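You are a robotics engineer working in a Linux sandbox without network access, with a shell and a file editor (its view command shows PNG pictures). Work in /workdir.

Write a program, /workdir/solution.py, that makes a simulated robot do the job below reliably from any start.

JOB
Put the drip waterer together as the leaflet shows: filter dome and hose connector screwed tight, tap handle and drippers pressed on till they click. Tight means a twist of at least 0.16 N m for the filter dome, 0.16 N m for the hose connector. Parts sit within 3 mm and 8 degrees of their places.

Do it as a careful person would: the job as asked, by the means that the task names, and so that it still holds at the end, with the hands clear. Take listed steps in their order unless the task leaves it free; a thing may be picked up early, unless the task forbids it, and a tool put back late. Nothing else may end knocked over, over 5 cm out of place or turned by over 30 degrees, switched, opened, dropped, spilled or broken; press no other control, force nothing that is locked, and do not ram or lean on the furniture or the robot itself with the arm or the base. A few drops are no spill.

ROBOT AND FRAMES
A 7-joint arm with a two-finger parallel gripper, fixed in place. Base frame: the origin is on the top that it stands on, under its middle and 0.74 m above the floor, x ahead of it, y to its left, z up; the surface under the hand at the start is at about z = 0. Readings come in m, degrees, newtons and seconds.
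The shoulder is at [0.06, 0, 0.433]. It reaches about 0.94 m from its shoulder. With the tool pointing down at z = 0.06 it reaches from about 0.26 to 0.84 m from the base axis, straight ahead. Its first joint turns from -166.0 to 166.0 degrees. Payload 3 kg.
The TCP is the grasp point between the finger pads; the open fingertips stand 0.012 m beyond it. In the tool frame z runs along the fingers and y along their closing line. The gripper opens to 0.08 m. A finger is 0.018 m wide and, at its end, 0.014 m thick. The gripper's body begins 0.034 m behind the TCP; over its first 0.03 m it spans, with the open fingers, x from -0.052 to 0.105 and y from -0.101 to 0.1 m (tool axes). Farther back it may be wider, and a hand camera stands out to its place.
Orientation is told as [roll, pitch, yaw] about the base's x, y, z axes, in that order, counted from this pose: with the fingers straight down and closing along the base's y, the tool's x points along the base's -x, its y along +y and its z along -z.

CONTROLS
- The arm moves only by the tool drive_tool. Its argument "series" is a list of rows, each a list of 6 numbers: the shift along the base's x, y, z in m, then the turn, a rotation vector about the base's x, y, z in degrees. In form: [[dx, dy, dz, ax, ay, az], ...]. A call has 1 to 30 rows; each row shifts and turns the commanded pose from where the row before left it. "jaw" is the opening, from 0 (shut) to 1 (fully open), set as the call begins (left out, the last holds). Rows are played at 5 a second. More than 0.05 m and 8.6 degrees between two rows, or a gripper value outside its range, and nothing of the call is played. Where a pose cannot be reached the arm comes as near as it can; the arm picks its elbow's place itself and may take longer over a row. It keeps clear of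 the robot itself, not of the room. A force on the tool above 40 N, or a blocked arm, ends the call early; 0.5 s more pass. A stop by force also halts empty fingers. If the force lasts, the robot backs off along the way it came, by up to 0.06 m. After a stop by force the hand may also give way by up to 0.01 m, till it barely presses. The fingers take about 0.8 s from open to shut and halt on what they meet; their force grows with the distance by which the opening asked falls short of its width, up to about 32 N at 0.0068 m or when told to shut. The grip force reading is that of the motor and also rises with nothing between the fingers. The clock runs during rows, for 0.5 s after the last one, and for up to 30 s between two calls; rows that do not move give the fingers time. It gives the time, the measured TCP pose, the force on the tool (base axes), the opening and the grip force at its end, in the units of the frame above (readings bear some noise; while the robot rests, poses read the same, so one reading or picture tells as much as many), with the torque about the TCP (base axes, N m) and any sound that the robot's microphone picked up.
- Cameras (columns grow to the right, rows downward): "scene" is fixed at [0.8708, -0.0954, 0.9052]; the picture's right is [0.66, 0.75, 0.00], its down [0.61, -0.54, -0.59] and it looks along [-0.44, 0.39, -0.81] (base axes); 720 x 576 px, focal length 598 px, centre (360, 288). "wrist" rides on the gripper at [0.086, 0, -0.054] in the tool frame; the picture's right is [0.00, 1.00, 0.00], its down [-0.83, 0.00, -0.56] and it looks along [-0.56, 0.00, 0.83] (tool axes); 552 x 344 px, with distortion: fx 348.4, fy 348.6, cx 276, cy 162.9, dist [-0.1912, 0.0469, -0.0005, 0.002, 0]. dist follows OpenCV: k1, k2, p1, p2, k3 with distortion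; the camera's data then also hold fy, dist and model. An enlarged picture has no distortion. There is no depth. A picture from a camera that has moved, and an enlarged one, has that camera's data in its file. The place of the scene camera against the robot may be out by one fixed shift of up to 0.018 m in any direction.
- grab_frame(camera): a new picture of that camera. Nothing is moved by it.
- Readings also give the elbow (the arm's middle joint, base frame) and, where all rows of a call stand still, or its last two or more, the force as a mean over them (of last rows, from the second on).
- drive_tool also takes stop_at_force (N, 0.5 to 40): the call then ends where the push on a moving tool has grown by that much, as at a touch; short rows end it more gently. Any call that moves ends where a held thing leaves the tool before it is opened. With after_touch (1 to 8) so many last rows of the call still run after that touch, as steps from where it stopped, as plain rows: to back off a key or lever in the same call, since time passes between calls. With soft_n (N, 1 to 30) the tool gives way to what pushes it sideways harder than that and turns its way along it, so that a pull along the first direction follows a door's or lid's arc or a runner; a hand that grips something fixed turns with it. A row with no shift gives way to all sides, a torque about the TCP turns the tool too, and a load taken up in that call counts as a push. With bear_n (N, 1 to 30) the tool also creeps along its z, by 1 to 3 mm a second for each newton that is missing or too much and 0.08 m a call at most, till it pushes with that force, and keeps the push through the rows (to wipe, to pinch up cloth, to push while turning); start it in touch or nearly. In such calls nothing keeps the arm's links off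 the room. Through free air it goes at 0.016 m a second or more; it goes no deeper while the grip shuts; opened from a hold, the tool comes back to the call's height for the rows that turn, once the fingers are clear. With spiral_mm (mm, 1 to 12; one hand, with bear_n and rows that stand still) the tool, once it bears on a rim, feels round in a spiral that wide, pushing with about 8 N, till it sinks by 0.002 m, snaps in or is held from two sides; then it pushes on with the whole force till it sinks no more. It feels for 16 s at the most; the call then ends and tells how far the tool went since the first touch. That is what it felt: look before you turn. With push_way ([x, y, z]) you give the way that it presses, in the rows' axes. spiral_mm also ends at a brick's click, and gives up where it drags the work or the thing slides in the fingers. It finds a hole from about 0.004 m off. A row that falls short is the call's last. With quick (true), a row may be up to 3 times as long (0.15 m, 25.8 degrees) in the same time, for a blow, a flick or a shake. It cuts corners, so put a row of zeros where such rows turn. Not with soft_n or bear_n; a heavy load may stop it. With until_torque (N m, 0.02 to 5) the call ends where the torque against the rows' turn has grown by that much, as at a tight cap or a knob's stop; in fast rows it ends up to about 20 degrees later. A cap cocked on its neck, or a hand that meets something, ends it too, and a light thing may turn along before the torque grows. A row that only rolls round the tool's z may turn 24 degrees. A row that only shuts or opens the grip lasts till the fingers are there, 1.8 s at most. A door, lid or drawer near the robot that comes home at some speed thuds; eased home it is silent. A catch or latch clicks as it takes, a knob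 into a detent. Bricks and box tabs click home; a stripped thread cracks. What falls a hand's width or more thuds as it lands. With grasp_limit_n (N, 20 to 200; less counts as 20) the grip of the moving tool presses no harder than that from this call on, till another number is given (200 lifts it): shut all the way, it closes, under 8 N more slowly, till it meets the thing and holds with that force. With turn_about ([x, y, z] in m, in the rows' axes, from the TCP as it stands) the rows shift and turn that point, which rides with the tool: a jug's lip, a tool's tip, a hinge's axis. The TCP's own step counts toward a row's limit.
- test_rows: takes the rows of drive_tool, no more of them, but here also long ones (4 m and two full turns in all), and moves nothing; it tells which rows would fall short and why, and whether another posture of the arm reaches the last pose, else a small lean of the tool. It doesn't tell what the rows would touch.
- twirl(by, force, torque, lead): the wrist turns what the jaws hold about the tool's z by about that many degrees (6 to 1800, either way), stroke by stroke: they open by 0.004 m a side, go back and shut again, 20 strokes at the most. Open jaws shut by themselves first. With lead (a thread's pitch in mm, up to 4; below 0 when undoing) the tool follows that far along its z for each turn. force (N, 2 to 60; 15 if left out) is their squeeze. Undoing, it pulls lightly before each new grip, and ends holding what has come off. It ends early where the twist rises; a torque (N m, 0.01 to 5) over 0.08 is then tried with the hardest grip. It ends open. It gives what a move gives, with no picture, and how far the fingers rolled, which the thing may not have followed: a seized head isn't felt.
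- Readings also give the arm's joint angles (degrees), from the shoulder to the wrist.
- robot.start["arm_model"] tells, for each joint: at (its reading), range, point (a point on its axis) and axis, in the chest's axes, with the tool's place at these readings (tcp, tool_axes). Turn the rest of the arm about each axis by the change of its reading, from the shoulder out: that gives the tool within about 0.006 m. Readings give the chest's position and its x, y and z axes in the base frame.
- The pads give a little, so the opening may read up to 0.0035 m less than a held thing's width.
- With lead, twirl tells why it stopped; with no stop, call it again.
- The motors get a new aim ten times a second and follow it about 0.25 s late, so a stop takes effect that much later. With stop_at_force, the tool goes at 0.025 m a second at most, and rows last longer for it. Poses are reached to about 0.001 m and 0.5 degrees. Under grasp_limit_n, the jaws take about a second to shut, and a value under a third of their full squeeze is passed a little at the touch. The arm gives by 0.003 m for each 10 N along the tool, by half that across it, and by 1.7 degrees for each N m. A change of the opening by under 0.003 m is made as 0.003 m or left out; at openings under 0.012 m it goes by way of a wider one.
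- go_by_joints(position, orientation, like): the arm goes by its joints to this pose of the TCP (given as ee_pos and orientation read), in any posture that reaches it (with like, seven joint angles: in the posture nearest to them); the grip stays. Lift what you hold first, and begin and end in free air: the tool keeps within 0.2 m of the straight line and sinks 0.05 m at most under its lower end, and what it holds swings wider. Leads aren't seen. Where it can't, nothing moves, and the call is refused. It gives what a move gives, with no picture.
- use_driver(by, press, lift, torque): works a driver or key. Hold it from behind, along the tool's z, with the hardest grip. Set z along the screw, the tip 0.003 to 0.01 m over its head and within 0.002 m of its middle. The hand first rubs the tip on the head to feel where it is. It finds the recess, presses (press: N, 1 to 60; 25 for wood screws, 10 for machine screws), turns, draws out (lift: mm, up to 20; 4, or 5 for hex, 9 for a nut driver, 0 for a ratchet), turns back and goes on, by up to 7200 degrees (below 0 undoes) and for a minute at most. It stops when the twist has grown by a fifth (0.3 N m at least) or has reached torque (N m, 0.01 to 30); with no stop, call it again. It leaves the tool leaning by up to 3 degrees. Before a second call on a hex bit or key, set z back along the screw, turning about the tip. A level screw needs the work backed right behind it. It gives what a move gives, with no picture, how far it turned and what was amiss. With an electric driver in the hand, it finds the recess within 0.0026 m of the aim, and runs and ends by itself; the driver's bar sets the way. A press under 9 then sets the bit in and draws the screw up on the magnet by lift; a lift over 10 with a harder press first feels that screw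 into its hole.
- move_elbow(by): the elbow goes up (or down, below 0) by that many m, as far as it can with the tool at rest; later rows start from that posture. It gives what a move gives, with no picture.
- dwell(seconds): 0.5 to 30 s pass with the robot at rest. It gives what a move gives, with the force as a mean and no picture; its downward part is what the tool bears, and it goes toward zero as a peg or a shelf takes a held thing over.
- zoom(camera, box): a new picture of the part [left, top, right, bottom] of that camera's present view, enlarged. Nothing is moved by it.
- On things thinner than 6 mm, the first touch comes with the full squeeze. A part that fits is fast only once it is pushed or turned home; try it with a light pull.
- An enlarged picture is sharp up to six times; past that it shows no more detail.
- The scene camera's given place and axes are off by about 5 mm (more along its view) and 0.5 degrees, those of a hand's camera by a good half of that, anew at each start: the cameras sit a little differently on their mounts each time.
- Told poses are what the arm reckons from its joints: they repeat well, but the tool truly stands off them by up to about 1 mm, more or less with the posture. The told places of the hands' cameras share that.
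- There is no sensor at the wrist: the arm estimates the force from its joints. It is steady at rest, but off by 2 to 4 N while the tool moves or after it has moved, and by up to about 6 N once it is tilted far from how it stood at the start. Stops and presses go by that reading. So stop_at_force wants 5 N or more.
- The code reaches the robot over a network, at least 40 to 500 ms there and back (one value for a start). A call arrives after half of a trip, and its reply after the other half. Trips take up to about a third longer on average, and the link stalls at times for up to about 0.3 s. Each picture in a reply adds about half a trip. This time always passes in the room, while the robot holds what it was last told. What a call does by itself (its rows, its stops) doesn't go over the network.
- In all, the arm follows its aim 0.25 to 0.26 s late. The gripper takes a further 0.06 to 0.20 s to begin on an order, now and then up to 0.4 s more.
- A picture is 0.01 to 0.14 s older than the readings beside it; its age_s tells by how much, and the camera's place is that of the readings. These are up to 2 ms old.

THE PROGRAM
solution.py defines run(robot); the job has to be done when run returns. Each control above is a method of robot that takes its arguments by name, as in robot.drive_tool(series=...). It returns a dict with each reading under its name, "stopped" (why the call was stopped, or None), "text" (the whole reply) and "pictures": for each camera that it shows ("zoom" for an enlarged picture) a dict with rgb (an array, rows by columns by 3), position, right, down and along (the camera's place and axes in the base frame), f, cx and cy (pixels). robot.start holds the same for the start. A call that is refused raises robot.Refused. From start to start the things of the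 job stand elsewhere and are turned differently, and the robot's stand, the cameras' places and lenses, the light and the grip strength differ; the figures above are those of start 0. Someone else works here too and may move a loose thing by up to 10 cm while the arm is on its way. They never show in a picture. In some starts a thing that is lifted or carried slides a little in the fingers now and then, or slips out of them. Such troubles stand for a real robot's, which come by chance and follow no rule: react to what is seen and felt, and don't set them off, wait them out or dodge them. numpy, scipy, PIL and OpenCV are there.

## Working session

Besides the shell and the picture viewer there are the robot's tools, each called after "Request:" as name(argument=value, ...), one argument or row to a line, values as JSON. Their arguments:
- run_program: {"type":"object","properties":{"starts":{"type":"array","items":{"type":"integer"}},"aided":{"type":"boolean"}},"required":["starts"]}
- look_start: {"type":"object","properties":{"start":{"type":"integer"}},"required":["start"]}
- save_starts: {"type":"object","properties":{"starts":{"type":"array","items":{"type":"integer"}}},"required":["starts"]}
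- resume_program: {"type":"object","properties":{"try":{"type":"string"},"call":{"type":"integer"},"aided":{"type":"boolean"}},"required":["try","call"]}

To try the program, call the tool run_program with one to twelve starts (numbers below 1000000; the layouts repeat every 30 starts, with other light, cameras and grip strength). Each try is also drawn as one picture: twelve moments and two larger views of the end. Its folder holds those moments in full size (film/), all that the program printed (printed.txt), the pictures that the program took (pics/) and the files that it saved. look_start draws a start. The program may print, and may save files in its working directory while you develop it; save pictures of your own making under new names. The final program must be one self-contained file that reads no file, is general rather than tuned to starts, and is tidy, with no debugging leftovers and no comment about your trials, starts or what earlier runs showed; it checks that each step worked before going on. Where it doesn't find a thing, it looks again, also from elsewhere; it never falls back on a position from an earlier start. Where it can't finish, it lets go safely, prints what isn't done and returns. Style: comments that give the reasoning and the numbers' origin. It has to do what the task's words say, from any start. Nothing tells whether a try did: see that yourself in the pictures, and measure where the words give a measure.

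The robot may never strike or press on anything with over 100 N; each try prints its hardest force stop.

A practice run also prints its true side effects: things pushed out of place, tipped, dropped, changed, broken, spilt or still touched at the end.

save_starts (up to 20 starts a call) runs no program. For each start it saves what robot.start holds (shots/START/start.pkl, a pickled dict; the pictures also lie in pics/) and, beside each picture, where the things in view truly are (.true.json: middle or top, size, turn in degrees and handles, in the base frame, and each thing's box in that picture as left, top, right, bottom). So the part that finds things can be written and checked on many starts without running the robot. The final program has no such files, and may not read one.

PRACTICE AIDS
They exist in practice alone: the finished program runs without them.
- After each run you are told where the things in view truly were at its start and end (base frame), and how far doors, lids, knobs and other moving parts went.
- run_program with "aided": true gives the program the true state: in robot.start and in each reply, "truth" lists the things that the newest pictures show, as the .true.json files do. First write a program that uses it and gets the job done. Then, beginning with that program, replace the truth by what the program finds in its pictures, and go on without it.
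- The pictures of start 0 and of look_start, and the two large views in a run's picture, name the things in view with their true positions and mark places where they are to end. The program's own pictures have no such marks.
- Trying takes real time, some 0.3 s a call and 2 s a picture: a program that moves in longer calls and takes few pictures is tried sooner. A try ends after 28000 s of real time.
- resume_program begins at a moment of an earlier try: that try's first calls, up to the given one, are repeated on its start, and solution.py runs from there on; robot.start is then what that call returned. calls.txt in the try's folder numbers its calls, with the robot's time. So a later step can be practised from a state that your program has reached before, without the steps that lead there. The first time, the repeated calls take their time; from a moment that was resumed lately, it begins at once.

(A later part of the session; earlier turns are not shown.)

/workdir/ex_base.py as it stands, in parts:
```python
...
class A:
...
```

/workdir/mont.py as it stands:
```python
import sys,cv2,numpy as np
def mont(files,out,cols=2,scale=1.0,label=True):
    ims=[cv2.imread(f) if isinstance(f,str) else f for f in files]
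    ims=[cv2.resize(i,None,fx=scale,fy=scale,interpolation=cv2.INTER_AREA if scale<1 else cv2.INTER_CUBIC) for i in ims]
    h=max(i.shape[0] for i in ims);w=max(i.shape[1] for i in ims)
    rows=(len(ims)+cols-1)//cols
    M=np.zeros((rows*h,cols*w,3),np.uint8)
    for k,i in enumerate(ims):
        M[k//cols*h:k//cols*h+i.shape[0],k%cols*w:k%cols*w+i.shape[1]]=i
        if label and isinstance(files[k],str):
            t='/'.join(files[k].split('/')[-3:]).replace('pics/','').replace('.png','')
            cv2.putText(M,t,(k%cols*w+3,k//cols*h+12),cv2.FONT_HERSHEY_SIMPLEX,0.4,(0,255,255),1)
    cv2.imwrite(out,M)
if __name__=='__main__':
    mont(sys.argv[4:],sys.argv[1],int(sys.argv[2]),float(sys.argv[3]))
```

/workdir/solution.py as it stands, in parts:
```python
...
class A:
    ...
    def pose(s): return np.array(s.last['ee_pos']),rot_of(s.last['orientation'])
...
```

Request:
run_program(
  starts=[0],
  aided=true,
)

```text
start 0: the program ran to its end; ended at 45 s after 45 calls; force stops 0; side effects: none; picture: runs/005_start0/film.png
truly, at the start (base frame, m): sealing ring middle [0.19, 0.37, 0.021], turned 0.0 degrees; filter cartridge middle [0.138, 0.43, 0.032], turned 65.0 degrees; filter dome middle [0.079, 0.389, 0.038], turned -7.0 degrees; hose connector middle [0.255, 0.229, 0.021], turned 42.0 degrees; tap handle middle [0.69, 0.203, 0.016], turned 43.0 degrees; red dripper middle [0.72, 0.319, 0.018], turned 126.0 degrees; black dripper middle [0.703, 0.414, 0.018], turned 0.0 degrees; green dripper middle [0.823, 0.364, 0.018], turned -11.0 degrees; white dripper middle [0.787, 0.412, 0.018], turned -9.0 degrees; waterer leaflet middle [0.44, 0.585, 0.134], turned 0.0 degrees; drip manifold middle [0.44, 0.31, 0.039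], turned 0.0 degrees; watering board middle [0.44, 0.315, 0.009], turned 0.0 degrees
truly, at the end (base frame, m): sealing ring middle [0.19, 0.37, 0.021], turned 0.0 degrees; filter cartridge middle [0.138, 0.43, 0.032], turned 65.0 degrees; filter dome middle [0.079, 0.389, 0.038], turned -7.0 degrees; tap handle middle [0.69, 0.203, 0.016], turned 43.0 degrees; red dripper middle [0.72, 0.319, 0.018], turned 126.0 degrees; black dripper middle [0.703, 0.414, 0.018], turned 0.0 degrees; green dripper middle [0.823, 0.364, 0.018], turned -11.0 degrees; white dripper middle [0.787, 0.412, 0.018], turned -9.0 degrees; drip manifold middle [0.44, 0.31, 0.039], turned 0.0 degrees; watering board middle [0.44, 0.315, 0.009], turned 0.0 degrees; waterer leaflet middle [0.44, 0.585, 0.134], turned 0.0 degrees
go [0.25 0.35 0.3 ] -> [0.2494, 0.3498, 0.2997] [0.3, 0.1, 0.1] None [70.5, -13.3, -9.4, 155.3, -3.2, 37.6, 63.8] [] 0.8
go [0.19   0.4107 0.1281] -> [0.1896, 0.4118, 0.1283] [-0.8, 33.9, 89.8] None [78.3, 30.8, -2.7, 124.3, -8.5, 58.1, -7.7] [] 1.4
go [0.19   0.2648 0.1446] -> [0.1899, 0.2635, 0.1441] [-0.2, -21.6, 90.2] None [-31.5, 39.0, 58.5, 162.0, -135.5, 17.2, 63.9] [] 1.9
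go [0.1702 0.3417 0.1643] -> [0.17, 0.3415, 0.1638] [0.0, -15.5, 110.1] None [-1.7, 25.6, 49.0, 156.4, -91.8, 4.9, 24.8] [] 0.7
go [0.1112 0.3007 0.1703] -> [0.1114, 0.3013, 0.1709] [-0.2, -16.0, 110.0] None [-7.4, 22.9, 59.0, 162.1, -113.3, 6.0, 51.2] [] 0.6
go [0.35 0.25 0.3 ] -> [0.2331, 0.274, 0.2355] [4.4, -8.0, 53.1] None [124.8, 21.5, -83.9, 150.7, -122.5, -32.8, 118.3] [] 1.8
go [0.2957 0.229  0.1281] -> [0.2348, 0.2725, 0.2333] [4.4, -7.6, 52.6] None [123.3, 22.1, -82.7, 150.5, -122.1, -33.2, 118.2] [] 0.5
go [0.2202 0.1977 0.1256] -> [0.2276, 0.2374, 0.1823] [2.3, -9.0, 47.6] None [102.8, 11.8, -66.4, 162.8, -104.1, -15.0, 95.6] [] 0.6
go [0.7307 0.203  0.1231] -> [0.324, 0.2298, 0.1695] [4.8, -1.3, 38.7] None [76.2, 30.2, -49.5, 139.8, -121.9, -32.8, 118.9] [] 0.8
go [0.6581 0.2372 0.1206] -> [0.3335, 0.2291, 0.1674] [4.9, -1.8, 35.9] None [74.9, 30.9, -49.4, 139.2, -120.2, -32.9, 119.2] [] 0.5
go [0.7318 0.319  0.132 ] -> [0.3375, 0.2295, 0.1653] [4.9, -1.8, 36.0] None [74.2, 31.7, -49.0, 138.5, -119.8, -33.2, 118.7] [] 0.5
go [0.6562 0.414  0.1226] -> [0.3472, 0.2345, 0.1629] [4.6, -2.9, 35.0] None [73.4, 32.4, -48.4, 137.4, -118.3, -32.7, 118.6] [] 0.5
go [0.5  0.25 0.3 ] -> [0.3494, 0.2339, 0.1641] [4.6, -2.9, 34.5] None [73.4, 32.5, -48.7, 137.2, -118.4, -33.0, 119.1] [] 0.5
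go [0.305  0.2121 0.1458] -> [0.3052, 0.2123, 0.1459] [-0.1, -31.0, 90.1] None [1.9, 27.7, 7.1, 166.1, -58.6, -32.5, -26.7] [] 1.1
go [0.36   0.2121 0.1458] -> [0.3593, 0.2123, 0.1456] [0.2, -30.9, 89.8] None [-12.9, 31.0, 16.9, 154.3, -78.0, -22.8, -11.0] [] 0.6
go [0.43   0.2121 0.1458] -> [0.43, 0.2122, 0.1448] [0.4, -30.8, 90.0] None [-3.0, 36.2, 8.1, 132.3, -110.0, -27.7, 26.2] [] 0.6
go [0.52   0.2121 0.1458] -> [0.52, 0.2121, 0.145] [0.0, -31.2, 90.1] None [-5.3, 46.5, 13.9, 106.0, -138.6, -32.9, 58.0] [] 0.7
```

```bash
mkdir -p /workdir/src; cd /workdir; cat > src/a_geo.py <<'E'
import itertools
from dataclasses import dataclass, field

import cv2
import numpy as np
from scipy.ndimage import map_coordinates
from scipy.optimize import least_squares
from scipy.spatial.transform import Rotation

# ---------------------------------------------------------------------------
# Poses: 4 x 4 matrices, or stacks of them. Millimetres and degrees throughout.
# ---------------------------------------------------------------------------

UP = np.array([0.0, 0.0, 1.0])


def shift(x=0.0, y=0.0, z=0.0):
    x, y, z = np.broadcast_arrays(x, y, z)
    T = np.tile(np.eye(4), x.shape + (1, 1))
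    T[..., 0, 3], T[..., 1, 3], T[..., 2, 3] = x, y, z
    return T


def turn(axis, degrees):
    i, j = {"x": (1, 2), "y": (2, 0), "z": (0, 1)}[axis]
    a = np.radians(degrees)
    T = np.tile(np.eye(4), np.shape(a) + (1, 1))
    T[..., i, i] = T[..., j, j] = np.cos(a)
    T[..., j, i], T[..., i, j] = np.sin(a), -np.sin(a)
    return T


def frame(R, p):
    T = np.eye(4)
    T[:3, :3], T[:3, 3] = R, p
    return T


def step(v):
    """The pose given by a shift v[:3] and a rotation vector v[3:]."""
    return frame(Rotation.from_rotvec(v[3:6], degrees=True).as_matrix(), v[:3])


def inv(T):
    return np.linalg.inv(T)


def place(T, points):
    """Points (n, 3) of the frame or frames T, told in the frame around."""
    return np.asarray(points, float) @ np.swapaxes(T[..., :3, :3], -1, -2) + T[..., None, :3, 3]


def at(T, x=0.0, y=0.0, z=0.0):
    return T[..., :3, :3] @ np.array([x, y, z], float) + T[..., :3, 3]


def difference(A, B):
    """Shift and rotation vector, in the outer axes, that lead from pose A to pose B."""
    w = Rotation.from_matrix(B[:3, :3] @ A[:3, :3].T).as_rotvec(degrees=True)
    return np.r_[B[:3, 3] - A[:3, 3], w]


def length(v):
    return np.linalg.norm(v, axis=-1)


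def unit(v):
    return v / np.maximum(length(v), 1e-9)[..., None]


def angle(u, v):
    return np.degrees(np.arccos(np.clip(np.sum(unit(u) * unit(v), -1), -1, 1)))


def wrap(degrees, period=360.0):
    return (degrees + period / 2) % period - period / 2


def heading(v):
    return np.degrees(np.arctan2(v[..., 1], v[..., 0]))


def grid(*axes):
    """All combinations of the values, as one flat array for each axis."""
    return [a.ravel() for a in np.meshgrid(*axes, indexing="ij")]


E
cat > src/b_kin.py <<'E'
# ---------------------------------------------------------------------------
# The arm's kinematics. The lengths are the distances between the joint axes
# that robot.start["arm_model"] tells; the joints turn about z y z y z y z.
# ---------------------------------------------------------------------------

SHOULDER = np.array([60.0, 0.0, 433.0])
UPPER_ARM = np.array([82.5, 0.0, 316.0])
FOREARM = np.array([-82.5, 0.0, 384.0])
WRIST_TO_TCP = np.array([-88.0, 0.0, 207.0])
JOINT_LOW = np.array([-164.0, -99.0, -164.0, 6.0, -164.0, -33.0, -209.0])
JOINT_HIGH = np.array([164.0, 99.0, 164.0, 174.0, 164.0, 179.0, 119.0])
FINGERS_DOWN = turn("y", 180.0)      # the pose that the robot calls orientation [0, 0, 0]


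def link_frames(q):
    """Frames of the upper arm, the forearm, the two wrist links and the tool at joint angles q."""
    q = np.moveaxis(np.asarray(q, float), -1, 0)
    upper = shift(*SHOULDER) @ turn("z", q[0]) @ turn("y", q[1]) @ turn("z", q[2])
    fore = upper @ shift(*UPPER_ARM) @ turn("y", q[3])
    wrist = fore @ shift(*FOREARM) @ turn("z", q[4])
    bent = wrist @ turn("y", q[5])
    return upper, fore, wrist, bent, bent @ shift(*WRIST_TO_TCP) @ turn("z", q[6])


def tool_pose(q):
    return link_frames(q)[-1]


def joint_margin(q):
    return np.minimum(q - JOINT_LOW, JOINT_HIGH - q)


def postures(T, last=np.arange(-204.0, 116.0, 4.0)):
    """Joint angles (n, 7) that reach the tool pose T, in closed form for each angle of the last joint."""
    bent = T @ turn("z", -last) @ shift(*-WRIST_TO_TCP)
    w = np.einsum("nji,nj->ni", bent[:, :3, :3], bent[:, :3, 3] - SHOULDER)
    a, b = length(UPPER_ARM), length(FOREARM)
    cosine = (length(w) ** 2 - a * a - b * b) / (2 * a * b)
    elbow = np.degrees(np.arccos(np.clip(cosine, -1, 1))) + angle(UPPER_ARM, FOREARM)
    u = turn("y", -elbow)[:, :3, :3] @ UPPER_ARM + FOREARM
    sine = -w[:, 1] / u[:, 0]
    ok = (np.abs(cosine) < 1) & (np.abs(sine) < 1)
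    bent, w, u, elbow, last = bent[ok], w[ok], u[ok], elbow[ok], last[ok]
    roll = np.degrees(np.arcsin(sine[ok]))
    found = []
    for q5 in (roll, wrap(180 - roll)):
        q6 = wrap(np.degrees(np.arctan2(u[:, 0] * np.cos(np.radians(q5)), u[:, 2]) - np.arctan2(w[:, 0], w[:, 2])))
        R = bent @ turn("y", -q6) @ turn("z", -q5) @ turn("y", -elbow)
        q1, q2 = heading(R[:, :2, 2]), angle(R[:, :3, 2], UP)
        q3 = np.degrees(np.arctan2(R[:, 2, 1], -R[:, 2, 0]))
        found.append(np.c_[q1, q2, q3, elbow, q5, q6, last])
        found.append(np.c_[wrap(q1 + 180), -q2, wrap(q3 + 180), elbow, q5, q6, last])
    q = np.vstack(found)
    return q[joint_margin(q).min(1) > 2]


def follow(q, T):
    """The posture at pose T that the least joint motion from q leads to, as in a straight move; or None."""
    q = np.array(q, float)
    weight = np.r_[np.ones(3), np.full(3, 4.0)]       # one degree counts as 4 mm
    for _ in range(60):
        tools = tool_pose(q + np.vstack([np.zeros(7), 0.1 * np.eye(7)]))
        error = difference(tools[0], T) * weight
        if length(error) < 0.1:
            return q if joint_margin(q).min() > 1 else None
        turns = Rotation.from_matrix(tools[1:, :3, :3] @ tools[0, :3, :3].T).as_rotvec(degrees=True)
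        J = (np.c_[tools[1:, :3, 3] - tools[0, :3, 3], turns] * weight).T / 0.1
        dq = J.T @ np.linalg.solve(J @ J.T + 0.02 * np.eye(6), error)
        q += dq / max(1.0, np.abs(dq).max() / 5)
    return None


def awkwardness(q):
    """Low for postures with the elbow up, a plain wrist and room left in every joint."""
    cramped = np.sum(np.maximum(0, 1 - joint_margin(q) / [30, 20, 30, 12, 30, 20, 30]) ** 2, -1)
    straight = np.maximum(0, 1 - (q[..., 3] - 27) / 25) ** 2
    return 4 * cramped + 2 * straight + (q[..., 2] / 70) ** 2 + (q[..., 4] / 110) ** 2


# ---------------------------------------------------------------------------
# What the robot has to keep clear of, and its own shape.
# ---------------------------------------------------------------------------

@dataclass
class Block:
    """A box, or a cylinder round its z, with its middle at `pose`."""
    pose: np.ndarray
    half: np.ndarray
    round: bool = False

    def __post_init__(self):
        self.back = inv(self.pose)

    def moved(self, T, grown=0.0):
        return Block(T @ self.pose, self.half + grown, self.round)

    def distance(self, points):
        p = np.abs(points @ self.back[:3, :3].T + self.back[:3, 3])
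        if self.round:
            p = np.stack([np.hypot(p[..., 0], p[..., 1]), p[..., 2]], -1)
        d = p - self.half[-p.shape[-1]:]
        return length(np.maximum(d, 0)) + np.minimum(d.max(-1), 0)

    def skin(self, spacing):
        """Points all over the surface."""
        counts = np.ceil(2 * self.half / spacing).astype(int) + 1
        p = np.stack(grid(*[np.linspace(-1, 1, n) for n in counts]), -1)
        p = p[np.abs(p).max(1) > 0.999]
        if self.round:
            p[:, :2] = unit(p[:, :2]) * np.abs(p[:, :2]).max(1, keepdims=True)
        return place(self.pose, p * self.half)


def box(xs, ys, zs):
    low, high = np.array([xs, ys, zs], float).T
    return Block(shift(*(low + high) / 2), (high - low) / 2)


def post(radius, z0, z1, x=0.0, y=0.0):
    return Block(shift(x, y, (z0 + z1) / 2), np.array([radius, radius, (z1 - z0) / 2]), True)


# The hand in its own axes: the robot's description, refined from a side view of the hand.
CAMERA_HOUSING = Block(shift(93.5, 0, -67.5) @ turn("y", -34.1), np.array([13.0, 17.0, 13.0]))
PALM = [
    box((-20, 20), (-102, 102), (-60, -34)),
    box((-29, 29), (-102, 102), (-107, -60)),
    box((-45, 45), (-102, 102), (-155, -107)),
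    box((-52, -29), (-19, 19), (-84, -47)),
    Block(shift(57, 0, -86) @ turn("y", -23.0), np.array([32.0, 6.0, 6.0])),
    CAMERA_HOUSING,
]
PALM_POINTS = np.vstack([b.skin(s) for b, s in zip(PALM, (14, 22, 35, 14, 16, 13))])
# One finger with its pad at y = 0; the corners of its tip are cut off by 3 mm.
FINGER = [box((-6, 6), (0, 14), (9, 12)), box((-9, 9), (0, 14.5), (-8, 9)),
          box((-10, 10), (0, 21), (-20, -8)), box((-11, 11), (0, 27), (-34, -20))]
FINGER_POINTS = np.vstack([b.skin(s) for b, s in zip(FINGER, (7, 9, 12, 14))])
# Balls round the links: the link's number in link_frames, the middle there, the radius.
LINK_BALLS = [(1, (0, 0, 0), 95), (1, (-82, 0, 120), 70), (1, (-82, 0, 220), 70), (2, (0, 0, -90), 85),
              (2, (0, 45, 0), 70), (2, (0, -45, 0), 70), (3, (-88, 0, -15), 65), (3, (-88, 0, 55), 50)]
# The robot's stand as the scene camera shows it: foot, plate and the pole on the plate; then the trunk.
STAND = [post(100, 0, 60), box((-220, 140), (-140, 220), (55, 103)), post(50, 100, 1500, -185, 165)]
TRUNK = [post(78, 100, 300, 60), box((-95, 60), (-95, 95), (100, 200)), post(115, 300, 500, 60)]


def finger_points(opening):
    one = FINGER_POINTS + [0, opening / 2, 0]
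    return np.vstack([one, one * [1, -1, 1]])


def clearance(points, blocks, radii=0.0, far=60.0):
    """For each set of points (..., n, 3), its least distance from the blocks, up to `far`."""
    shape = points.shape[:-2]
    points = points.reshape((-1,) + points.shape[-2:])
    middle = points.mean(1)
    reach = (length(points - middle[:, None]) + radii).max(1)
    least = np.full(len(points), far)
    for block in blocks:
        near = block.distance(middle) - reach < least
        if near.any():
            least[near] = np.minimum(least[near], (block.distance(points[near]) - radii).min(-1))
    return least.reshape(shape)


def hand_clearance(T, opening, blocks):
    """The palm counts as 2 mm thicker, as its shape is known less well than the fingers'."""
    return np.minimum(clearance(place(T, finger_points(opening)), blocks),
                      clearance(place(T, PALM_POINTS), blocks) - 2)


def arm_clearance(q, blocks):
    """The links' distance from the blocks, and the hand's from the forearm and the upper arm."""
    frames = link_frames(q)
    balls = np.stack([at(frames[link], *middle) for link, middle, _ in LINK_BALLS], -2)
    radii = np.array([radius for _, _, radius in LINK_BALLS], float)
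    corners = place(frames[-1], [(100, 0, -70), (0, 90, -60), (0, -90, -60), (0, 90, -140), (0, -90, -140)])
    own = np.concatenate([balls[..., :4, :], place(frames[0], [(0, 0, 150), (0, 0, 250)])], -2)
    folded = length(corners[..., None, :] - own[..., None, :, :]).min((-1, -2)) - 90
    return np.minimum(clearance(balls, blocks, radii), folded)


E
cat src/a_geo.py src/b_kin.py > /tmp/k.py; cd /tmp; python3 - <<'E'
from k import *
import time
for q,p in (([82.76, 7.73, -0.72, 137.9, 0.18, 34.28, 81.9],[0.1293, 0.4924, 0.2578]),([41.0, 1.1, -21.9, 144.4, -98.3, 40.1, 46.8],[0.5574, 0.1025, 0.3069]),([41.3, 61.3, -26.3, 66.7, 34.3, 91.5, 10.5],[0.6211, 0.3111, 0.1578])):
    T=tool_pose(q); print(T[:3,3].round(1),np.array(p)*1000)
    t=time.time();Q=postures(T); print(len(Q),np.abs(tool_pose(Q)-T).max(),time.time()-t, Q[np.argmin(awkwardness(Q))].round())
    t=time.time();print(follow(q,shift(0,0,-50)@T).round(1),time.time()-t, arm_clearance(np.array(q),STAND+TRUNK),hand_clearance(T,80,STAND+TRUNK))
print(len(PALM_POINTS),len(FINGER_POINTS))
E
```

```text
[129.  492.7 257.8] [129.3 492.4 257.8]
33 6.252776074688882e-13 0.0008692741394042969 [ 70.   8.  11. 138.  -3.  34.  84.]
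[ 82.7  14.6  -0.7 138.1   0.4  27.2  81.8] 0.0013723373413085938 60.0 58.0
[557.8 102.3 307. ] [557.4 102.5 306.9]
132 6.821210263296962e-13 0.0008351802825927734 [108.  53. -76. 152.  34.  -5. -44.]
[  41.     9.4  -21.7  142.5 -103.8   38.9   56.5] 0.0010437965393066406 60.0 58.0
[621.  311.1 157.8] [621.1 311.1 157.8]
18 4.831690603168681e-13 0.0005004405975341797 [24. 58.  0. 68. 13. 86. 20.]
[ 40.2  66.9 -25.1  63.8  35.4  88.7  10.2] 0.000743865966796875 60.0 58.0
476 80
```

```bash
cd /workdir; cat > src/c_arm.py <<'E'
# ---------------------------------------------------------------------------
# Moving the arm.
# ---------------------------------------------------------------------------

class Trouble(Exception):
    """A step did not work out; whoever asked for it looks again and tries anew."""


class Arm:
    def __init__(self, robot):
        self.robot = robot
        self.load = np.zeros((0, 3))        # surface points of what the fingers hold, in the tool's axes
        self.random = np.random.default_rng(0)
        self.read(robot.start)

    def read(self, reply):
        self.reply = reply
        R = Rotation.from_euler("xyz", reply["orientation"], degrees=True).as_matrix()
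        self.pose = frame(R @ FINGERS_DOWN[:3, :3], 1000 * np.array(reply["ee_pos"]))
        self.joints = np.array(reply["joint angles"])
        self.opening = 1000 * reply["grip_width"]
        self.force = np.array(reply["force"])
        return reply

    def call(self, control, **arguments):
        try:
            reply = getattr(self.robot, control)(**arguments)
        except self.robot.Refused as refusal:
            raise Trouble(f"{control} was refused: {refusal}") from None
        trace(control, arguments, reply)  # DEV
        return self.read(reply)

    def drive(self, rows, **options):
        """drive_tool, with the rows' shifts in mm."""
        series = np.reshape(rows, (-1, 6)) * np.r_[np.full(3, 0.001), np.ones(3)]
        return self.call("drive_tool", series=series.tolist(), **options)

    def wait(self, seconds=0.5):
        return self.call("dwell", seconds=seconds)

    def grip(self, opening, **options):
        return self.drive(np.zeros(6), jaw=float(np.clip(opening / 80, 0, 1)), **options)

    def slide(self, T, stride=15.0, **options):
        """Straight to the pose T, `stride` mm a row."""
        d = difference(self.pose, T)
        n = int(np.clip(np.ceil(max(length(d[:3]) / stride, length(d[3:]) / 5)), 1, 28))
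        return self.drive([d / n] * n + [np.zeros(6)], **options)

    def room(self, q, blocks):
        """How far the robot and its load stay from everything in the postures q."""
        T = tool_pose(q)
        least = np.minimum(hand_clearance(T, self.opening, blocks + STAND + TRUNK), arm_clearance(q, blocks + STAND))
        if len(self.load):
            least = np.minimum(least, clearance(place(T, self.load), blocks + STAND + TRUNK))
        return least

    def route(self, goal, blocks, wanted=18.0):
        """Postures to pass on the way to `goal`, straight in joint space, as low over things as is safe."""
        start = self.joints
        ends = tool_pose(np.array([start, goal]))
        at_ends = self.room(np.array([start, goal]), blocks) - 1

        def clear(*stops):
            q = np.vstack([np.linspace(a, b, 2 + int(np.abs(a - b).max() / 2)) for a, b in zip(stops, stops[1:])])
            # Near its two ends a way can't have more room than the ends have themselves.
            gone = length(tool_pose(q)[:, None, :3, 3] - ends[:, :3, 3])
            need = np.minimum(wanted, (at_ends + 0.2 * gone).min(1))
            return all((self.room(q[k::4], blocks) >= need[k::4]).all() for k in range(min(4, len(q))))

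        def raised(q, T):
            higher = [q]
            for rise in (30, 60, 100, 150, 220):
                q = follow(q, shift(z=rise) @ T)
                if q is None or not clear(higher[-1], q):
                    break
                higher.append(q)
            return higher

        if clear(start, goal):
            return [goal]
        leave, arrive = raised(start, ends[0]), raised(goal, ends[1])
        for i, j in sorted(itertools.product(range(len(leave)), range(len(arrive))), key=sum)[1:]:
            stops = [leave[i]] * (i > 0) + [arrive[j]] * (j > 0) + [goal]
            if clear(start, *stops):
                return stops
        for tries in range(150):
            # Otherwise by way of some posture with the hand high and in front of the shoulder.
            share = self.random.uniform(0.2, 0.8)
            via = share * leave[-1] + (1 - share) * arrive[-1]
            via[[1, 3]] += self.random.uniform(0, 1) * (np.array([0, 110]) - via[[1, 3]])
            via = np.clip(via + self.random.normal(0, 5 + tries / 5, 7), JOINT_LOW + 6, JOINT_HIGH - 6)
            stops = [leave[-1], via, arrive[-1], goal]
            if clear(start, *stops):
                return stops
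        raise Trouble("no clear way to the next pose")

    def travel(self, goal, blocks):
        """To the posture `goal`, in pieces short enough that the arm keeps to the checked way."""
        for stop in self.route(goal, blocks):
            start = self.joints
            pieces = int(np.ceil(np.max(np.abs(stop - start) / [40, 30, 40, 40, 60, 50, 90]) - 0.01))
            for q in np.linspace(start, stop, pieces + 1)[1:]:
                T = tool_pose(q)
                turned = Rotation.from_matrix(T[:3, :3] @ FINGERS_DOWN[:3, :3]).as_euler("xyz", degrees=True)
                reply = self.call("go_by_joints", position=(T[:3, 3] / 1000).tolist(),
                                  orientation=turned.tolist(), like=q.tolist())
                if reply["stopped"] or length(self.pose[:3, 3] - T[:3, 3]) > 10:
                    raise Trouble(f"the arm was stopped on its way: {reply['stopped']}")

    def best_posture(self, T, blocks, wanted=8.0):
        """The handiest clear posture for the pose T, and its cost; (None, inf) if there is none."""
        q = postures(T)
        cost = awkwardness(q) + np.abs(q - self.joints).sum(1) / 600
        order = np.argsort(cost)[:24]
        order = order[arm_clearance(q[order], blocks + STAND) > wanted] if len(order) else order
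        return (q[order[0]], cost[order[0]]) if len(order) else (None, np.inf)


E
cat > src/dev.py <<'E'
import time as _time, pickle as _pickle
VERBOSE = True
def log(*a):
    print(*[np.round(x, 2).tolist() if isinstance(x, (np.ndarray, float, np.floating)) else x for x in a])
def trace(control, arguments, r):
    if not VERBOSE: return
    a = {k: v for k, v in arguments.items() if k not in ('series', 'position', 'orientation', 'like')}
    extra = [l for l in r['text'].split('\n') if not l.startswith(('clock', 'ee_pos', 'orientation', 'force:', 'mean force', 'wrist_torque', 'grip_width', 'finger_force', 'joint', 'elbow', 'chest'))]
    s = ''
    if 'series' in arguments: s = (np.sum(arguments['series'], 0) * [1000, 1000, 1000, 1, 1, 1]).round(1).tolist()
    if 'like' in arguments: s = 'dq %.1f' % np.abs(np.array(arguments['like']) - r['joint angles']).max()
    print('   .', r['clock'], control[:5], s, a or '', (np.array(r['ee_pos']) * 1000).round(1).tolist(), r['orientation'], 'F', r['force'], 'T', r['wrist_torque'], 'w', round(r['grip_width'] * 1000, 1), r['finger_force'], r['stopped'] or '', extra or '')
E
cat > ex2.py <<'E'
def room_blocks(M):
    return [b.moved(M) for b in (box((-2000,2000),(-2000,2000),(-100,8)),box((-185,185),(-50,50),(0,70)),Block(shift(0,258+43,134-25)@turn('x',60),np.array([215,160,50.])),box((-2000,2000),(330,1000),(240,300)),box((-2000,2000),(380,1000),(0,2000)))]
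CAM=frame(np.array([[0,1,0],[-.8278,0,-.5611],[-.5611,0,.8278]]).T,[86,0,-54])
def camlook(a,blocks,P,dist,az,el,size):
    best=(None,np.inf)
    for roll in range(0,360,30):
        T=shift(*P)@turn('z',az)@turn('y',-90-el)@turn('z',roll)@shift(z=-dist)@inv(CAM)
        if hand_clearance(T,a.opening,blocks+STAND+TRUNK)<20: continue
        q,c=a.best_posture(T,blocks)
        if c<best[1]: best=(q,c)
    if best[0] is None: print('no view',P,az,el); return
    a.travel(best[0],blocks); a.wait()
    w=min(552,348.4*size/dist);h=w*344/552
    return a.robot.zoom(camera='wrist',box=[int(276-w/2),int(max(0,163-h/2)),int(276+w/2),int(163+h/2)])
E
cat src/a_geo.py src/dev.py src/b_kin.py src/c_arm.py ex2.py > solution.py; cat >> solution.py <<'E'
def run(robot):
    a=Arm(robot); M=shift(440,310); B=room_blocks(M)
    T={t['name']:np.array(t['centre'])*1000 for t in robot.start['truth']}
    for n,az,el,size in (('filter cartridge',-70,25,90),('filter dome',-70,25,110),('hose connector',180,89.9,80),('hose connector',222,45,80),('tap handle',180,89.9,80),('tap handle',133,45,80),('tap handle',223,35,80),('red dripper',180,85,60),('black dripper',180,45,60)):
        camlook(a,B,T[n],200,az,el,size)
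    for x in (305,360,430,520):
        camlook(a,B,[x,310,55],200,-90,22,100)
    q,c=a.best_posture(shift(450,300,150)@FINGERS_DOWN,B); a.travel(q,B); a.wait()
    for d in ([.3,0,0],)*6+([0,-.5,0],)*4+([0,0,-1],)*3+([0,0,0],)*2+([-1,1,0],[3,0,0],[0,0,-10]):
        a.drive([d+[0,0,0]])
    a.wait(1)
    for k in range(3): a.drive([[0,0,0,.2,0,0]])
E
```

```text
(no output)
```

Request:
run_program(
  starts=[0],
  aided=true,
)

```text
start 0: the program ran to its end; ended at 94 s after 77 calls; force stops 0; side effects: none; picture: runs/006_start0/film.png
truly, at the start (base frame, m): sealing ring middle [0.19, 0.37, 0.021], turned 0.0 degrees; filter cartridge middle [0.138, 0.43, 0.032], turned 65.0 degrees; filter dome middle [0.079, 0.389, 0.038], turned -7.0 degrees; hose connector middle [0.255, 0.229, 0.021], turned 42.0 degrees; tap handle middle [0.69, 0.203, 0.016], turned 43.0 degrees; red dripper middle [0.72, 0.319, 0.018], turned 126.0 degrees; black dripper middle [0.703, 0.414, 0.018], turned 0.0 degrees; green dripper middle [0.823, 0.364, 0.018], turned -11.0 degrees; white dripper middle [0.787, 0.412, 0.018], turned -9.0 degrees; waterer leaflet middle [0.44, 0.585, 0.134], turned 0.0 degrees; drip manifold middle [0.44, 0.31, 0.039], turned 0.0 degrees; watering board middle [0.44, 0.315, 0.009], turned 0.0 degrees
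truly, at the end (base frame, m): sealing ring middle [0.19, 0.37, 0.021], turned 0.0 degrees; hose connector middle [0.255, 0.229, 0.021], turned 42.0 degrees; tap handle middle [0.69, 0.203, 0.016], turned 43.0 degrees; red dripper middle [0.72, 0.319, 0.018], turned 126.0 degrees; black dripper middle [0.703, 0.414, 0.018], turned 0.0 degrees; green dripper middle [0.823, 0.364, 0.018], turned -11.0 degrees; white dripper middle [0.787, 0.412, 0.018], turned -9.0 degrees; drip manifold middle [0.44, 0.31, 0.039], turned 0.0 degrees; watering board middle [0.44, 0.315, 0.009], turned 0.0 degrees; waterer leaflet middle [0.44, 0.585, 0.134], turned 0.0 degrees
 149.9] [-0.2, 0.1, 0.1] F [-0.4, 1.2, -0.5] T [-0.09, -0.03, -0.01] w 80.0 0.0  
   . 80.1 drive [0.3, 0.0, 0.0, 0.0, 0.0, 0.0]  [451.8, 300.2, 150.0] [-0.2, 0.1, 0.1] F [-0.3, 1.3, -0.5] T [-0.09, -0.02, -0.01] w 80.0 0.0  
   . 80.9 drive [0.0, -0.5, 0.0, 0.0, 0.0, 0.0]  [451.9, 300.2, 150.0] [-0.2, 0.1, 0.1] F [-0.3, 1.3, -0.5] T [-0.09, -0.02, -0.01] w 80.0 0.0  
   . 81.7 drive [0.0, -0.5, 0.0, 0.0, 0.0, 0.0]  [452.0, 298.7, 149.6] [-0.2, 0.1, 0.1] F [-1.2, 0.9, -1.1] T [-0.04, -0.09, 0.03] w 80.0 0.1  
   . 82.5 drive [0.0, -0.5, 0.0, 0.0, 0.0, 0.0]  [452.0, 298.8, 149.6] [-0.2, 0.1, 0.1] F [-1.2, 0.9, -1.1] T [-0.04, -0.09, 0.02] w 80.0 0.0  
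   . 83.3 drive [0.0, -0.5, 0.0, 0.0, 0.0, 0.0]  [452.0, 298.8, 149.6] [-0.2, 0.1, 0.1] F [-1.2, 0.9, -1.0] T [-0.04, -0.09, 0.03] w 80.0 0.0  
   . 84.2 drive [0.0, 0.0, -1.0, 0.0, 0.0, 0.0]  [451.2, 297.8, 148.6] [-0.2, 0.1, 0.1] F [-0.5, 1.2, -1.3] T [-0.12, 0.0, -0.03] w 80.0 0.0  
   . 85.0 drive [0.0, 0.0, -1.0, 0.0, 0.0, 0.0]  [451.1, 297.8, 147.7] [-0.2, 0.2, 0.1] F [0.5, 1.2, -2.3] T [-0.12, 0.06, -0.01] w 80.0 0.1  
   . 85.8 drive [0.0, 0.0, -1.0, 0.0, 0.0, 0.0]  [451.2, 297.9, 147.9] [-0.2, 0.1, 0.1] F [0.6, 1.4, -1.8] T [-0.13, 0.07, 0.0] w 80.0 0.0  
   . 86.6 drive [0.0, 0.0, 0.0, 0.0, 0.0, 0.0]  [451.3, 298.0, 146.7] [-0.2, 0.1, 0.1] F [-0.1, 0.3, -1.9] T [-0.06, -0.02, -0.01] w 80.0 0.0  
   . 87.4 drive [0.0, 0.0, 0.0, 0.0, 0.0, 0.0]  [451.2, 298.0, 146.7] [-0.2, 0.1, 0.1] F [-0.1, 0.3, -1.8] T [-0.06, -0.02, 0.0] w 80.0 0.2  
   . 88.2 drive [-1.0, 1.0, 0.0, 0.0, 0.0, 0.0]  [450.4, 298.5, 146.3] [-0.2, 0.1, 0.1] F [-0.3, 0.6, -1.2] T [-0.05, -0.05, 0.0] w 80.0 0.1  
   . 89.1 drive [3.0, 0.0, 0.0, 0.0, 0.0, 0.0]  [453.6, 298.7, 146.7] [-0.2, 0.1, 0.1] F [-1.3, -0.1, -0.5] T [-0.02, -0.16, -0.01] w 80.0 0.1  
   . 89.9 drive [0.0, 0.0, -10.0, 0.0, 0.0, 0.0]  [453.9, 298.9, 136.9] [-0.2, 0.2, 0.1] F [-0.5, -0.5, -0.7] T [0.01, -0.08, 0.01] w 80.0 0.1  
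   . 91.5 dwell  {'seconds': 1} [453.5, 298.6, 136.7] [-0.2, 0.1, 0.1] F [1.0, 0.3, -0.7] T [-0.05, 0.11, -0.03] w 80.0 0.0  
   . 92.3 drive [0.0, 0.0, 0.0, 0.2, 0.0, 0.0]  [454.3, 299.3, 136.7] [0.2, -0.2, 0.1] F [0.3, -0.4, -0.1] T [0.03, 0.0, -0.06] w 80.0 0.0  
   . 93.1 drive [0.0, 0.0, 0.0, 0.2, 0.0, 0.0]  [454.1, 299.3, 136.6] [0.2, -0.2, 0.1] F [0.2, -0.4, -0.1] T [0.02, -0.01, -0.06] w 80.0 0.0  
   . 93.9 drive [0.0, 0.0, 0.0, 0.2, 0.0, 0.0]  [454.1, 299.4, 136.6] [0.5, 0.2, 0.1] F [0.7, -0.6, -0.8] T [0.07, 0.04, -0.04] w 80.0 0.0
```

```bash
cd /workdir; cut -c1-130 runs/006_start0/printed.txt | head -48 | awk 'NR%2==0 || NR>36'; python3 mont.py v/a.png 3 1 $(ls runs/006_start0/pics/*zoom.png)
```

```text
   . 5.5 go_by dq 3.3  [143.9, 419.5, 158.5] [28.2, -13.7, 73.0] F [0.1, 0.1, -2.3] T [0.1, 0.08, -0.03] w 80.0 0.0  
   . 9.3 dwell  {'seconds': 0.5} [165.3, 354.8, 114.4] [0.2, -30.6, 109.7] F [1.0, 1.6, -0.6] T [-0.13, 0.13, 0.03] w 80.0 0.0  
   . 11.7 go_by dq 1.1  [179.1, 376.5, 131.7] [26.6, -22.6, 90.6] F [1.5, 1.4, -2.1] T [-0.01, 0.08, 0.06] w 80.0 0.0  
   . 15.8 go_by dq 0.4  [275.7, 264.4, 158.4] [0.1, 33.9, 59.9] F [-2.0, -1.9, -1.5] T [0.11, -0.06, -0.02] w 80.0 0.1  
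   . 17.9 dwell  {'seconds': 0.5} [275.2, 263.9, 128.2] [0.2, 34.0, 60.0] F [-1.7, -1.7, -0.5] T [0.27, -0.09, 0.03] w 80.0 0.0  
   . 21.9 go_by dq 0.7  [248.8, 262.6, 124.8] [30.5, 2.3, 35.0] F [1.3, 2.3, -2.3] T [-0.05, 0.19, -0.01] w 80.0 0.0  
   . 24.9 dwell  {'seconds': 0.5} [231.0, 179.7, 121.7] [20.9, -6.4, 17.6] F [0.4, 1.4, -2.5] T [0.01, 0.1, -0.08] w 80.0 0.1  
   . 28.2 go_by dq 3.2  [379.0, 347.0, 156.1] [31.9, -12.9, 45.5] F [1.6, 0.6, -1.2] T [0.01, 0.12, 0.0] w 80.0 0.0  
   . 32.1 go_by dq 0.5  [690.0, 244.1, 123.1] [-0.1, 34.3, 90.0] F [-1.8, -0.2, -0.4] T [0.06, -0.11, 0.04] w 80.0 0.1  
   . 36.3 go_by dq 1.3  [674.2, 272.2, 136.2] [-38.2, 6.1, -0.9] F [-0.7, -1.5, -1.1] T [0.17, 0.04, -0.01] w 80.0 0.1  
   . 38.3 dwell  {'seconds': 0.5} [674.0, 272.2, 106.3] [-37.9, 6.0, -0.9] F [-3.4, -2.1, -1.0] T [0.09, -0.21, 0.23] w 80.0 0.1  
   . 42.0 go_by dq 2.2  [643.4, 159.1, 171.1] [-0.2, -20.8, 43.0] F [-1.5, 0.4, -1.2] T [-0.01, -0.24, -0.15] w 80.0 0.1  
   . 44.2 dwell  {'seconds': 0.5} [643.5, 159.4, 111.1] [-0.1, -20.7, 42.9] F [0.4, 1.7, 1.3] T [-0.15, 0.0, -0.08] w 80.0 0.1  
   . 48.0 go_by dq 0.3  [731.0, 283.8, 126.3] [5.2, 31.4, -57.2] F [0.3, 1.4, -0.5] T [-0.02, 0.05, 0.06] w 80.0 0.0  
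   . 51.8 go_by dq 0.5  [656.7, 413.2, 122.7] [-0.1, -11.0, -0.1] F [-1.1, 0.7, -1.6] T [-0.1, -0.15, -0.12] w 80.0 0.0  
   . 56.2 go_by dq 0.9  [510.1, 266.4, 120.6] [19.4, 14.6, 28.0] F [2.1, 1.6, -1.2] T [0.01, 0.14, 0.0] w 80.0 0.1  
   . 59.7 go_by dq 1.4  [340.3, 217.9, 113.7] [54.7, -9.9, 43.4] F [2.6, 2.4, -1.5] T [0.09, 0.11, 0.3] w 80.0 0.1  
   . 62.0 go_by dq 1.4  [395.0, 217.8, 113.2] [54.7, -9.8, 43.5] F [2.8, 0.8, -0.9] T [0.03, 0.09, 0.3] w 80.0 0.1  
   . 63.1 dwell  {'seconds': 0.5} [394.9, 217.9, 113.4] [54.6, -9.9, 43.4] F [2.8, 0.8, -0.8] T [0.03, 0.1, 0.3] w 80.0 0.1  
   . 64.5 go_by dq 0.4  [465.2, 218.3, 113.8] [54.7, -9.8, 43.5] F [2.5, 1.6, -2.5] T [0.15, 0.12, 0.21] w 80.0 0.0  
   . 65.6 dwell  {'seconds': 0.5} [465.1, 218.4, 113.6] [54.6, -9.9, 43.4] F [2.3, 1.7, -2.6] T [0.15, 0.12, 0.21] w 80.0 0.2  
   . 67.9 go_by dq 0.2  [555.2, 218.3, 115.1] [54.6, -9.9, 43.4] F [2.8, 2.7, -1.4] T [0.03, 0.13, 0.26] w 80.0 0.0  
   . 69.0 dwell  {'seconds': 0.5} [555.2, 218.3, 115.0] [54.6, -9.9, 43.4] F [2.8, 2.6, -1.4] T [0.03, 0.14, 0.26] w 80.0 0.1  
   . 71.2 go_by dq 0.6  [498.8, 239.1, 108.3] [18.1, 17.3, 24.4] F [0.1, -0.6, -2.0] T [0.2, 0.05, -0.05] w 80.0 0.0  
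   . 73.3 go_by dq 0.6  [450.5, 300.0, 150.7] [-0.2, 0.0, 0.0] F [1.1, 0.5, -1.8] T [-0.04, 0.1, -0.02] w 80.0 0.1  
   . 74.4 dwell  {'seconds': 0.5} [450.5, 300.1, 150.8] [-0.2, 0.1, 0.1] F [0.8, 0.4, -1.9] T [-0.03, 0.07, -0.02] w 80.0 0.1  
   . 76.0 drive [0.3, 0.0, 0.0, 0.0, 0.0, 0.0]  [450.5, 300.2, 149.7] [-0.2, 0.1, 0.1] F [0.5, 0.2, -0.9] T [0.03, 0.07, -0.02] w 
   . 76.8 drive [0.3, 0.0, 0.0, 0.0, 0.0, 0.0]  [450.6, 300.2, 149.9] [-0.2, 0.1, 0.1] F [0.5, 0.3, -0.9] T [0.03, 0.07, -0.02] w 
   . 77.6 drive [0.3, 0.0, 0.0, 0.0, 0.0, 0.0]  [450.5, 300.2, 149.9] [-0.2, 0.1, 0.1] F [0.4, 0.3, -0.9] T [0.02, 0.07, 0.0] w 80
   . 78.5 drive [0.3, 0.0, 0.0, 0.0, 0.0, 0.0]  [450.5, 300.2, 149.9] [-0.2, 0.1, 0.1] F [0.5, 0.3, -0.9] T [0.02, 0.07, -0.01] w 
```

View /workdir/v/a.png

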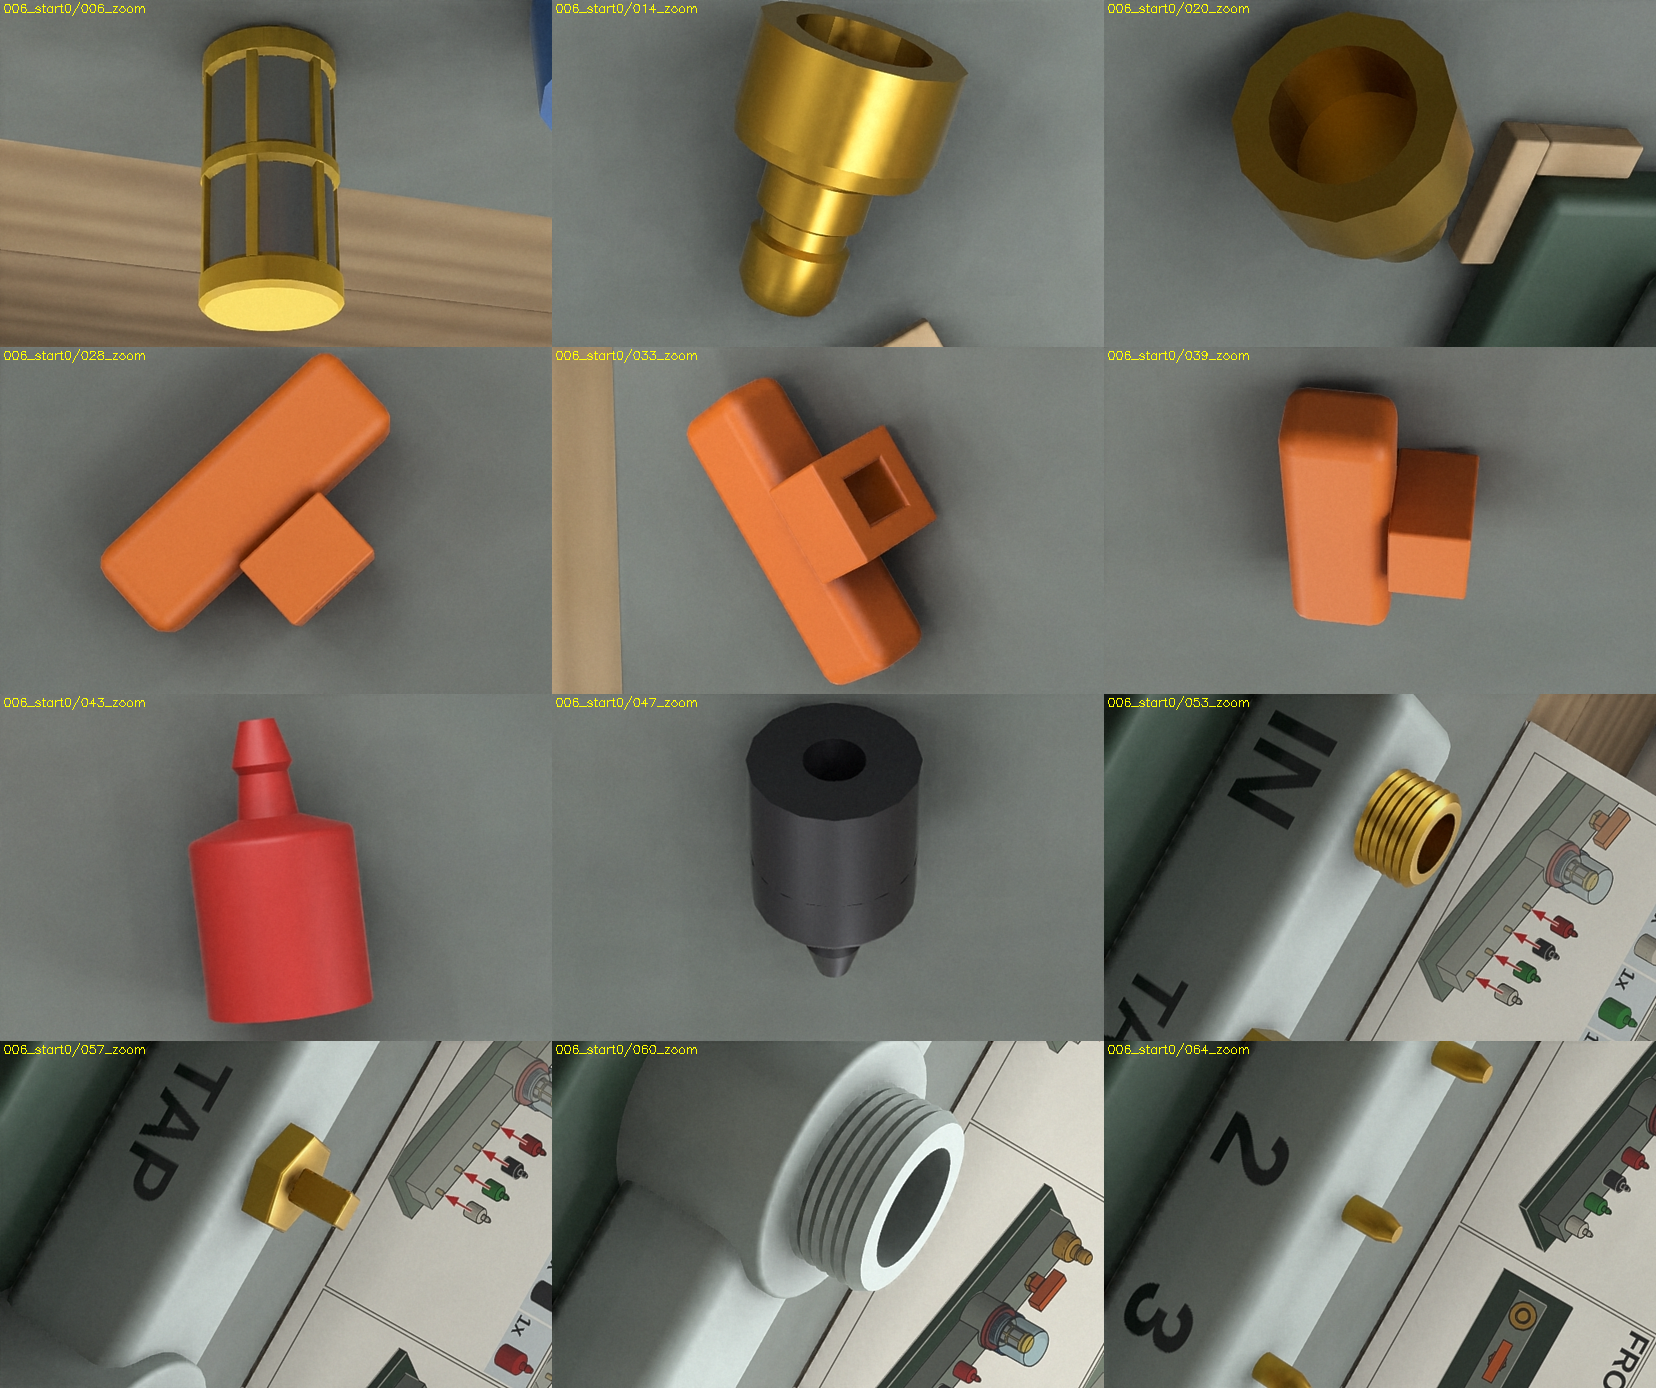

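```bash
cd /workdir
cat > ex3.py <<'E'
def room_blocks(M):
    return [b.moved(M) for b in (box((-2000,2000),(-2000,2000),(-100,8)),box((-185,185),(-50,50),(0,70)),Block(shift(0,258+43,134-25)@turn('x',60),np.array([215,160,50.])),box((-2000,2000),(330,1000),(240,300)),box((-2000,2000),(380,1000),(0,2000)))]
CAM=frame(np.array([[0,1,0],[-.8278,0,-.5611],[-.5611,0,.8278]]).T,[86,0,-54])
def view(a,blocks,P,dist,size,azs,els,rolls,tag,out):
    az,el,roll=grid(azs,els,rolls)
    T=shift(*P)@turn('z',az)@turn('y',-90-el)@turn('z',roll+90)@shift(z=-dist)@inv(CAM)
    tilt=angle(T[:,:3,2],-UP)
    ok=(tilt<50)&(hand_clearance(T,a.opening,blocks+STAND+TRUNK)>20)
    ok&=clearance(np.linspace(at(T@CAM),P,12).swapaxes(0,1),STAND+TRUNK)>10
    best=(None,np.inf)
    for t,ti in zip(T[ok],tilt[ok]):
        q,c=a.best_posture(t,blocks); c+=ti/40
        if c<best[1]: best=(q,c)
    if best[0] is None: print('no view',tag); return
    try: a.travel(best[0],blocks)
    except Trouble as e: print(tag,e); return
    a.wait()
    w=min(552,348.4*size/dist);h=w*344/552
    r=a.robot.zoom(camera='wrist',box=[int(276-w/2),int(max(0,163-h/2)),int(276+w/2),int(min(344,163+h/2))])
    out[tag]=r['pictures']['zoom']
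def run(robot):
    global VERBOSE; VERBOSE=False
    a=Arm(robot); out={'start':robot.start['pictures'],'tool':a.pose}
    tr={t['name']:t for t in robot.start['truth']}
    k=[t for t in (tr.get('drip manifold'),tr.get('watering board')) if t][0]
    M=shift(*(np.array(k['centre'][:2])*1000))@turn('z',k['yaw']); B=room_blocks(M); y=k['yaw']
    for x in (-270,0,270):
        view(a,B,at(M,x,-40,10),380,2000,y+np.array([-120,-90,-60]),[90,78,66],[0,180,20,-20],f'survey{x}',out)
        tr.update({t['name']:t for t in robot.dwell(seconds=.5).get('truth',[])})
    for i,(x,az) in enumerate(((-105,-90),(-105,-160),(-10,-20),(95,-30),(95,-150),(-10,-120))):
        view(a,B,at(M,x,0,55),170,170,y+az+np.array([-20,0,20]),[56,70],[0],f'cal{i}',out)
    for n,t in tr.items():
        if n.split()[1] in('manifold','board','leaflet'): continue
        view(a,B+[post(30,0,70,*(np.array(u['centre'][:2])*1000)) for m,u in tr.items() if m.split()[1] in('dome','cartridge')],np.array(t['centre'])*1000,190,170,np.arange(0,360,30),[56,70,40],[0],n,out)
    out['truth']=tr; out['M']=M
    _pickle.dump(out,open('data.pkl','wb'))
    print(list(out))
E
cat src/a_geo.py src/dev.py src/b_kin.py src/c_arm.py ex3.py > solution.py; python3 - <<'E'
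import numpy as np,sys
sys.path.insert(0,'/workdir')
from solution import *
T=shift(0,0,0)@turn('z',180)@turn('y',-90-56)@turn('z',90)@shift(z=-200)@inv(CAM); print(T.round(2))
E
```

```text
[[  0.37  -0.     0.93 -93.76]
 [  0.    -1.    -0.     0.  ]
 [  0.93   0.    -0.37  65.89]
 [  0.     0.     0.     1.  ]]
```

```bash
cd /workdir; sed -i "s/turn('z',roll+90)/turn('z',roll-90)/" ex3.py; cat src/a_geo.py src/dev.py src/b_kin.py src/c_arm.py ex3.py > solution.py
```

```text
(no output)
```

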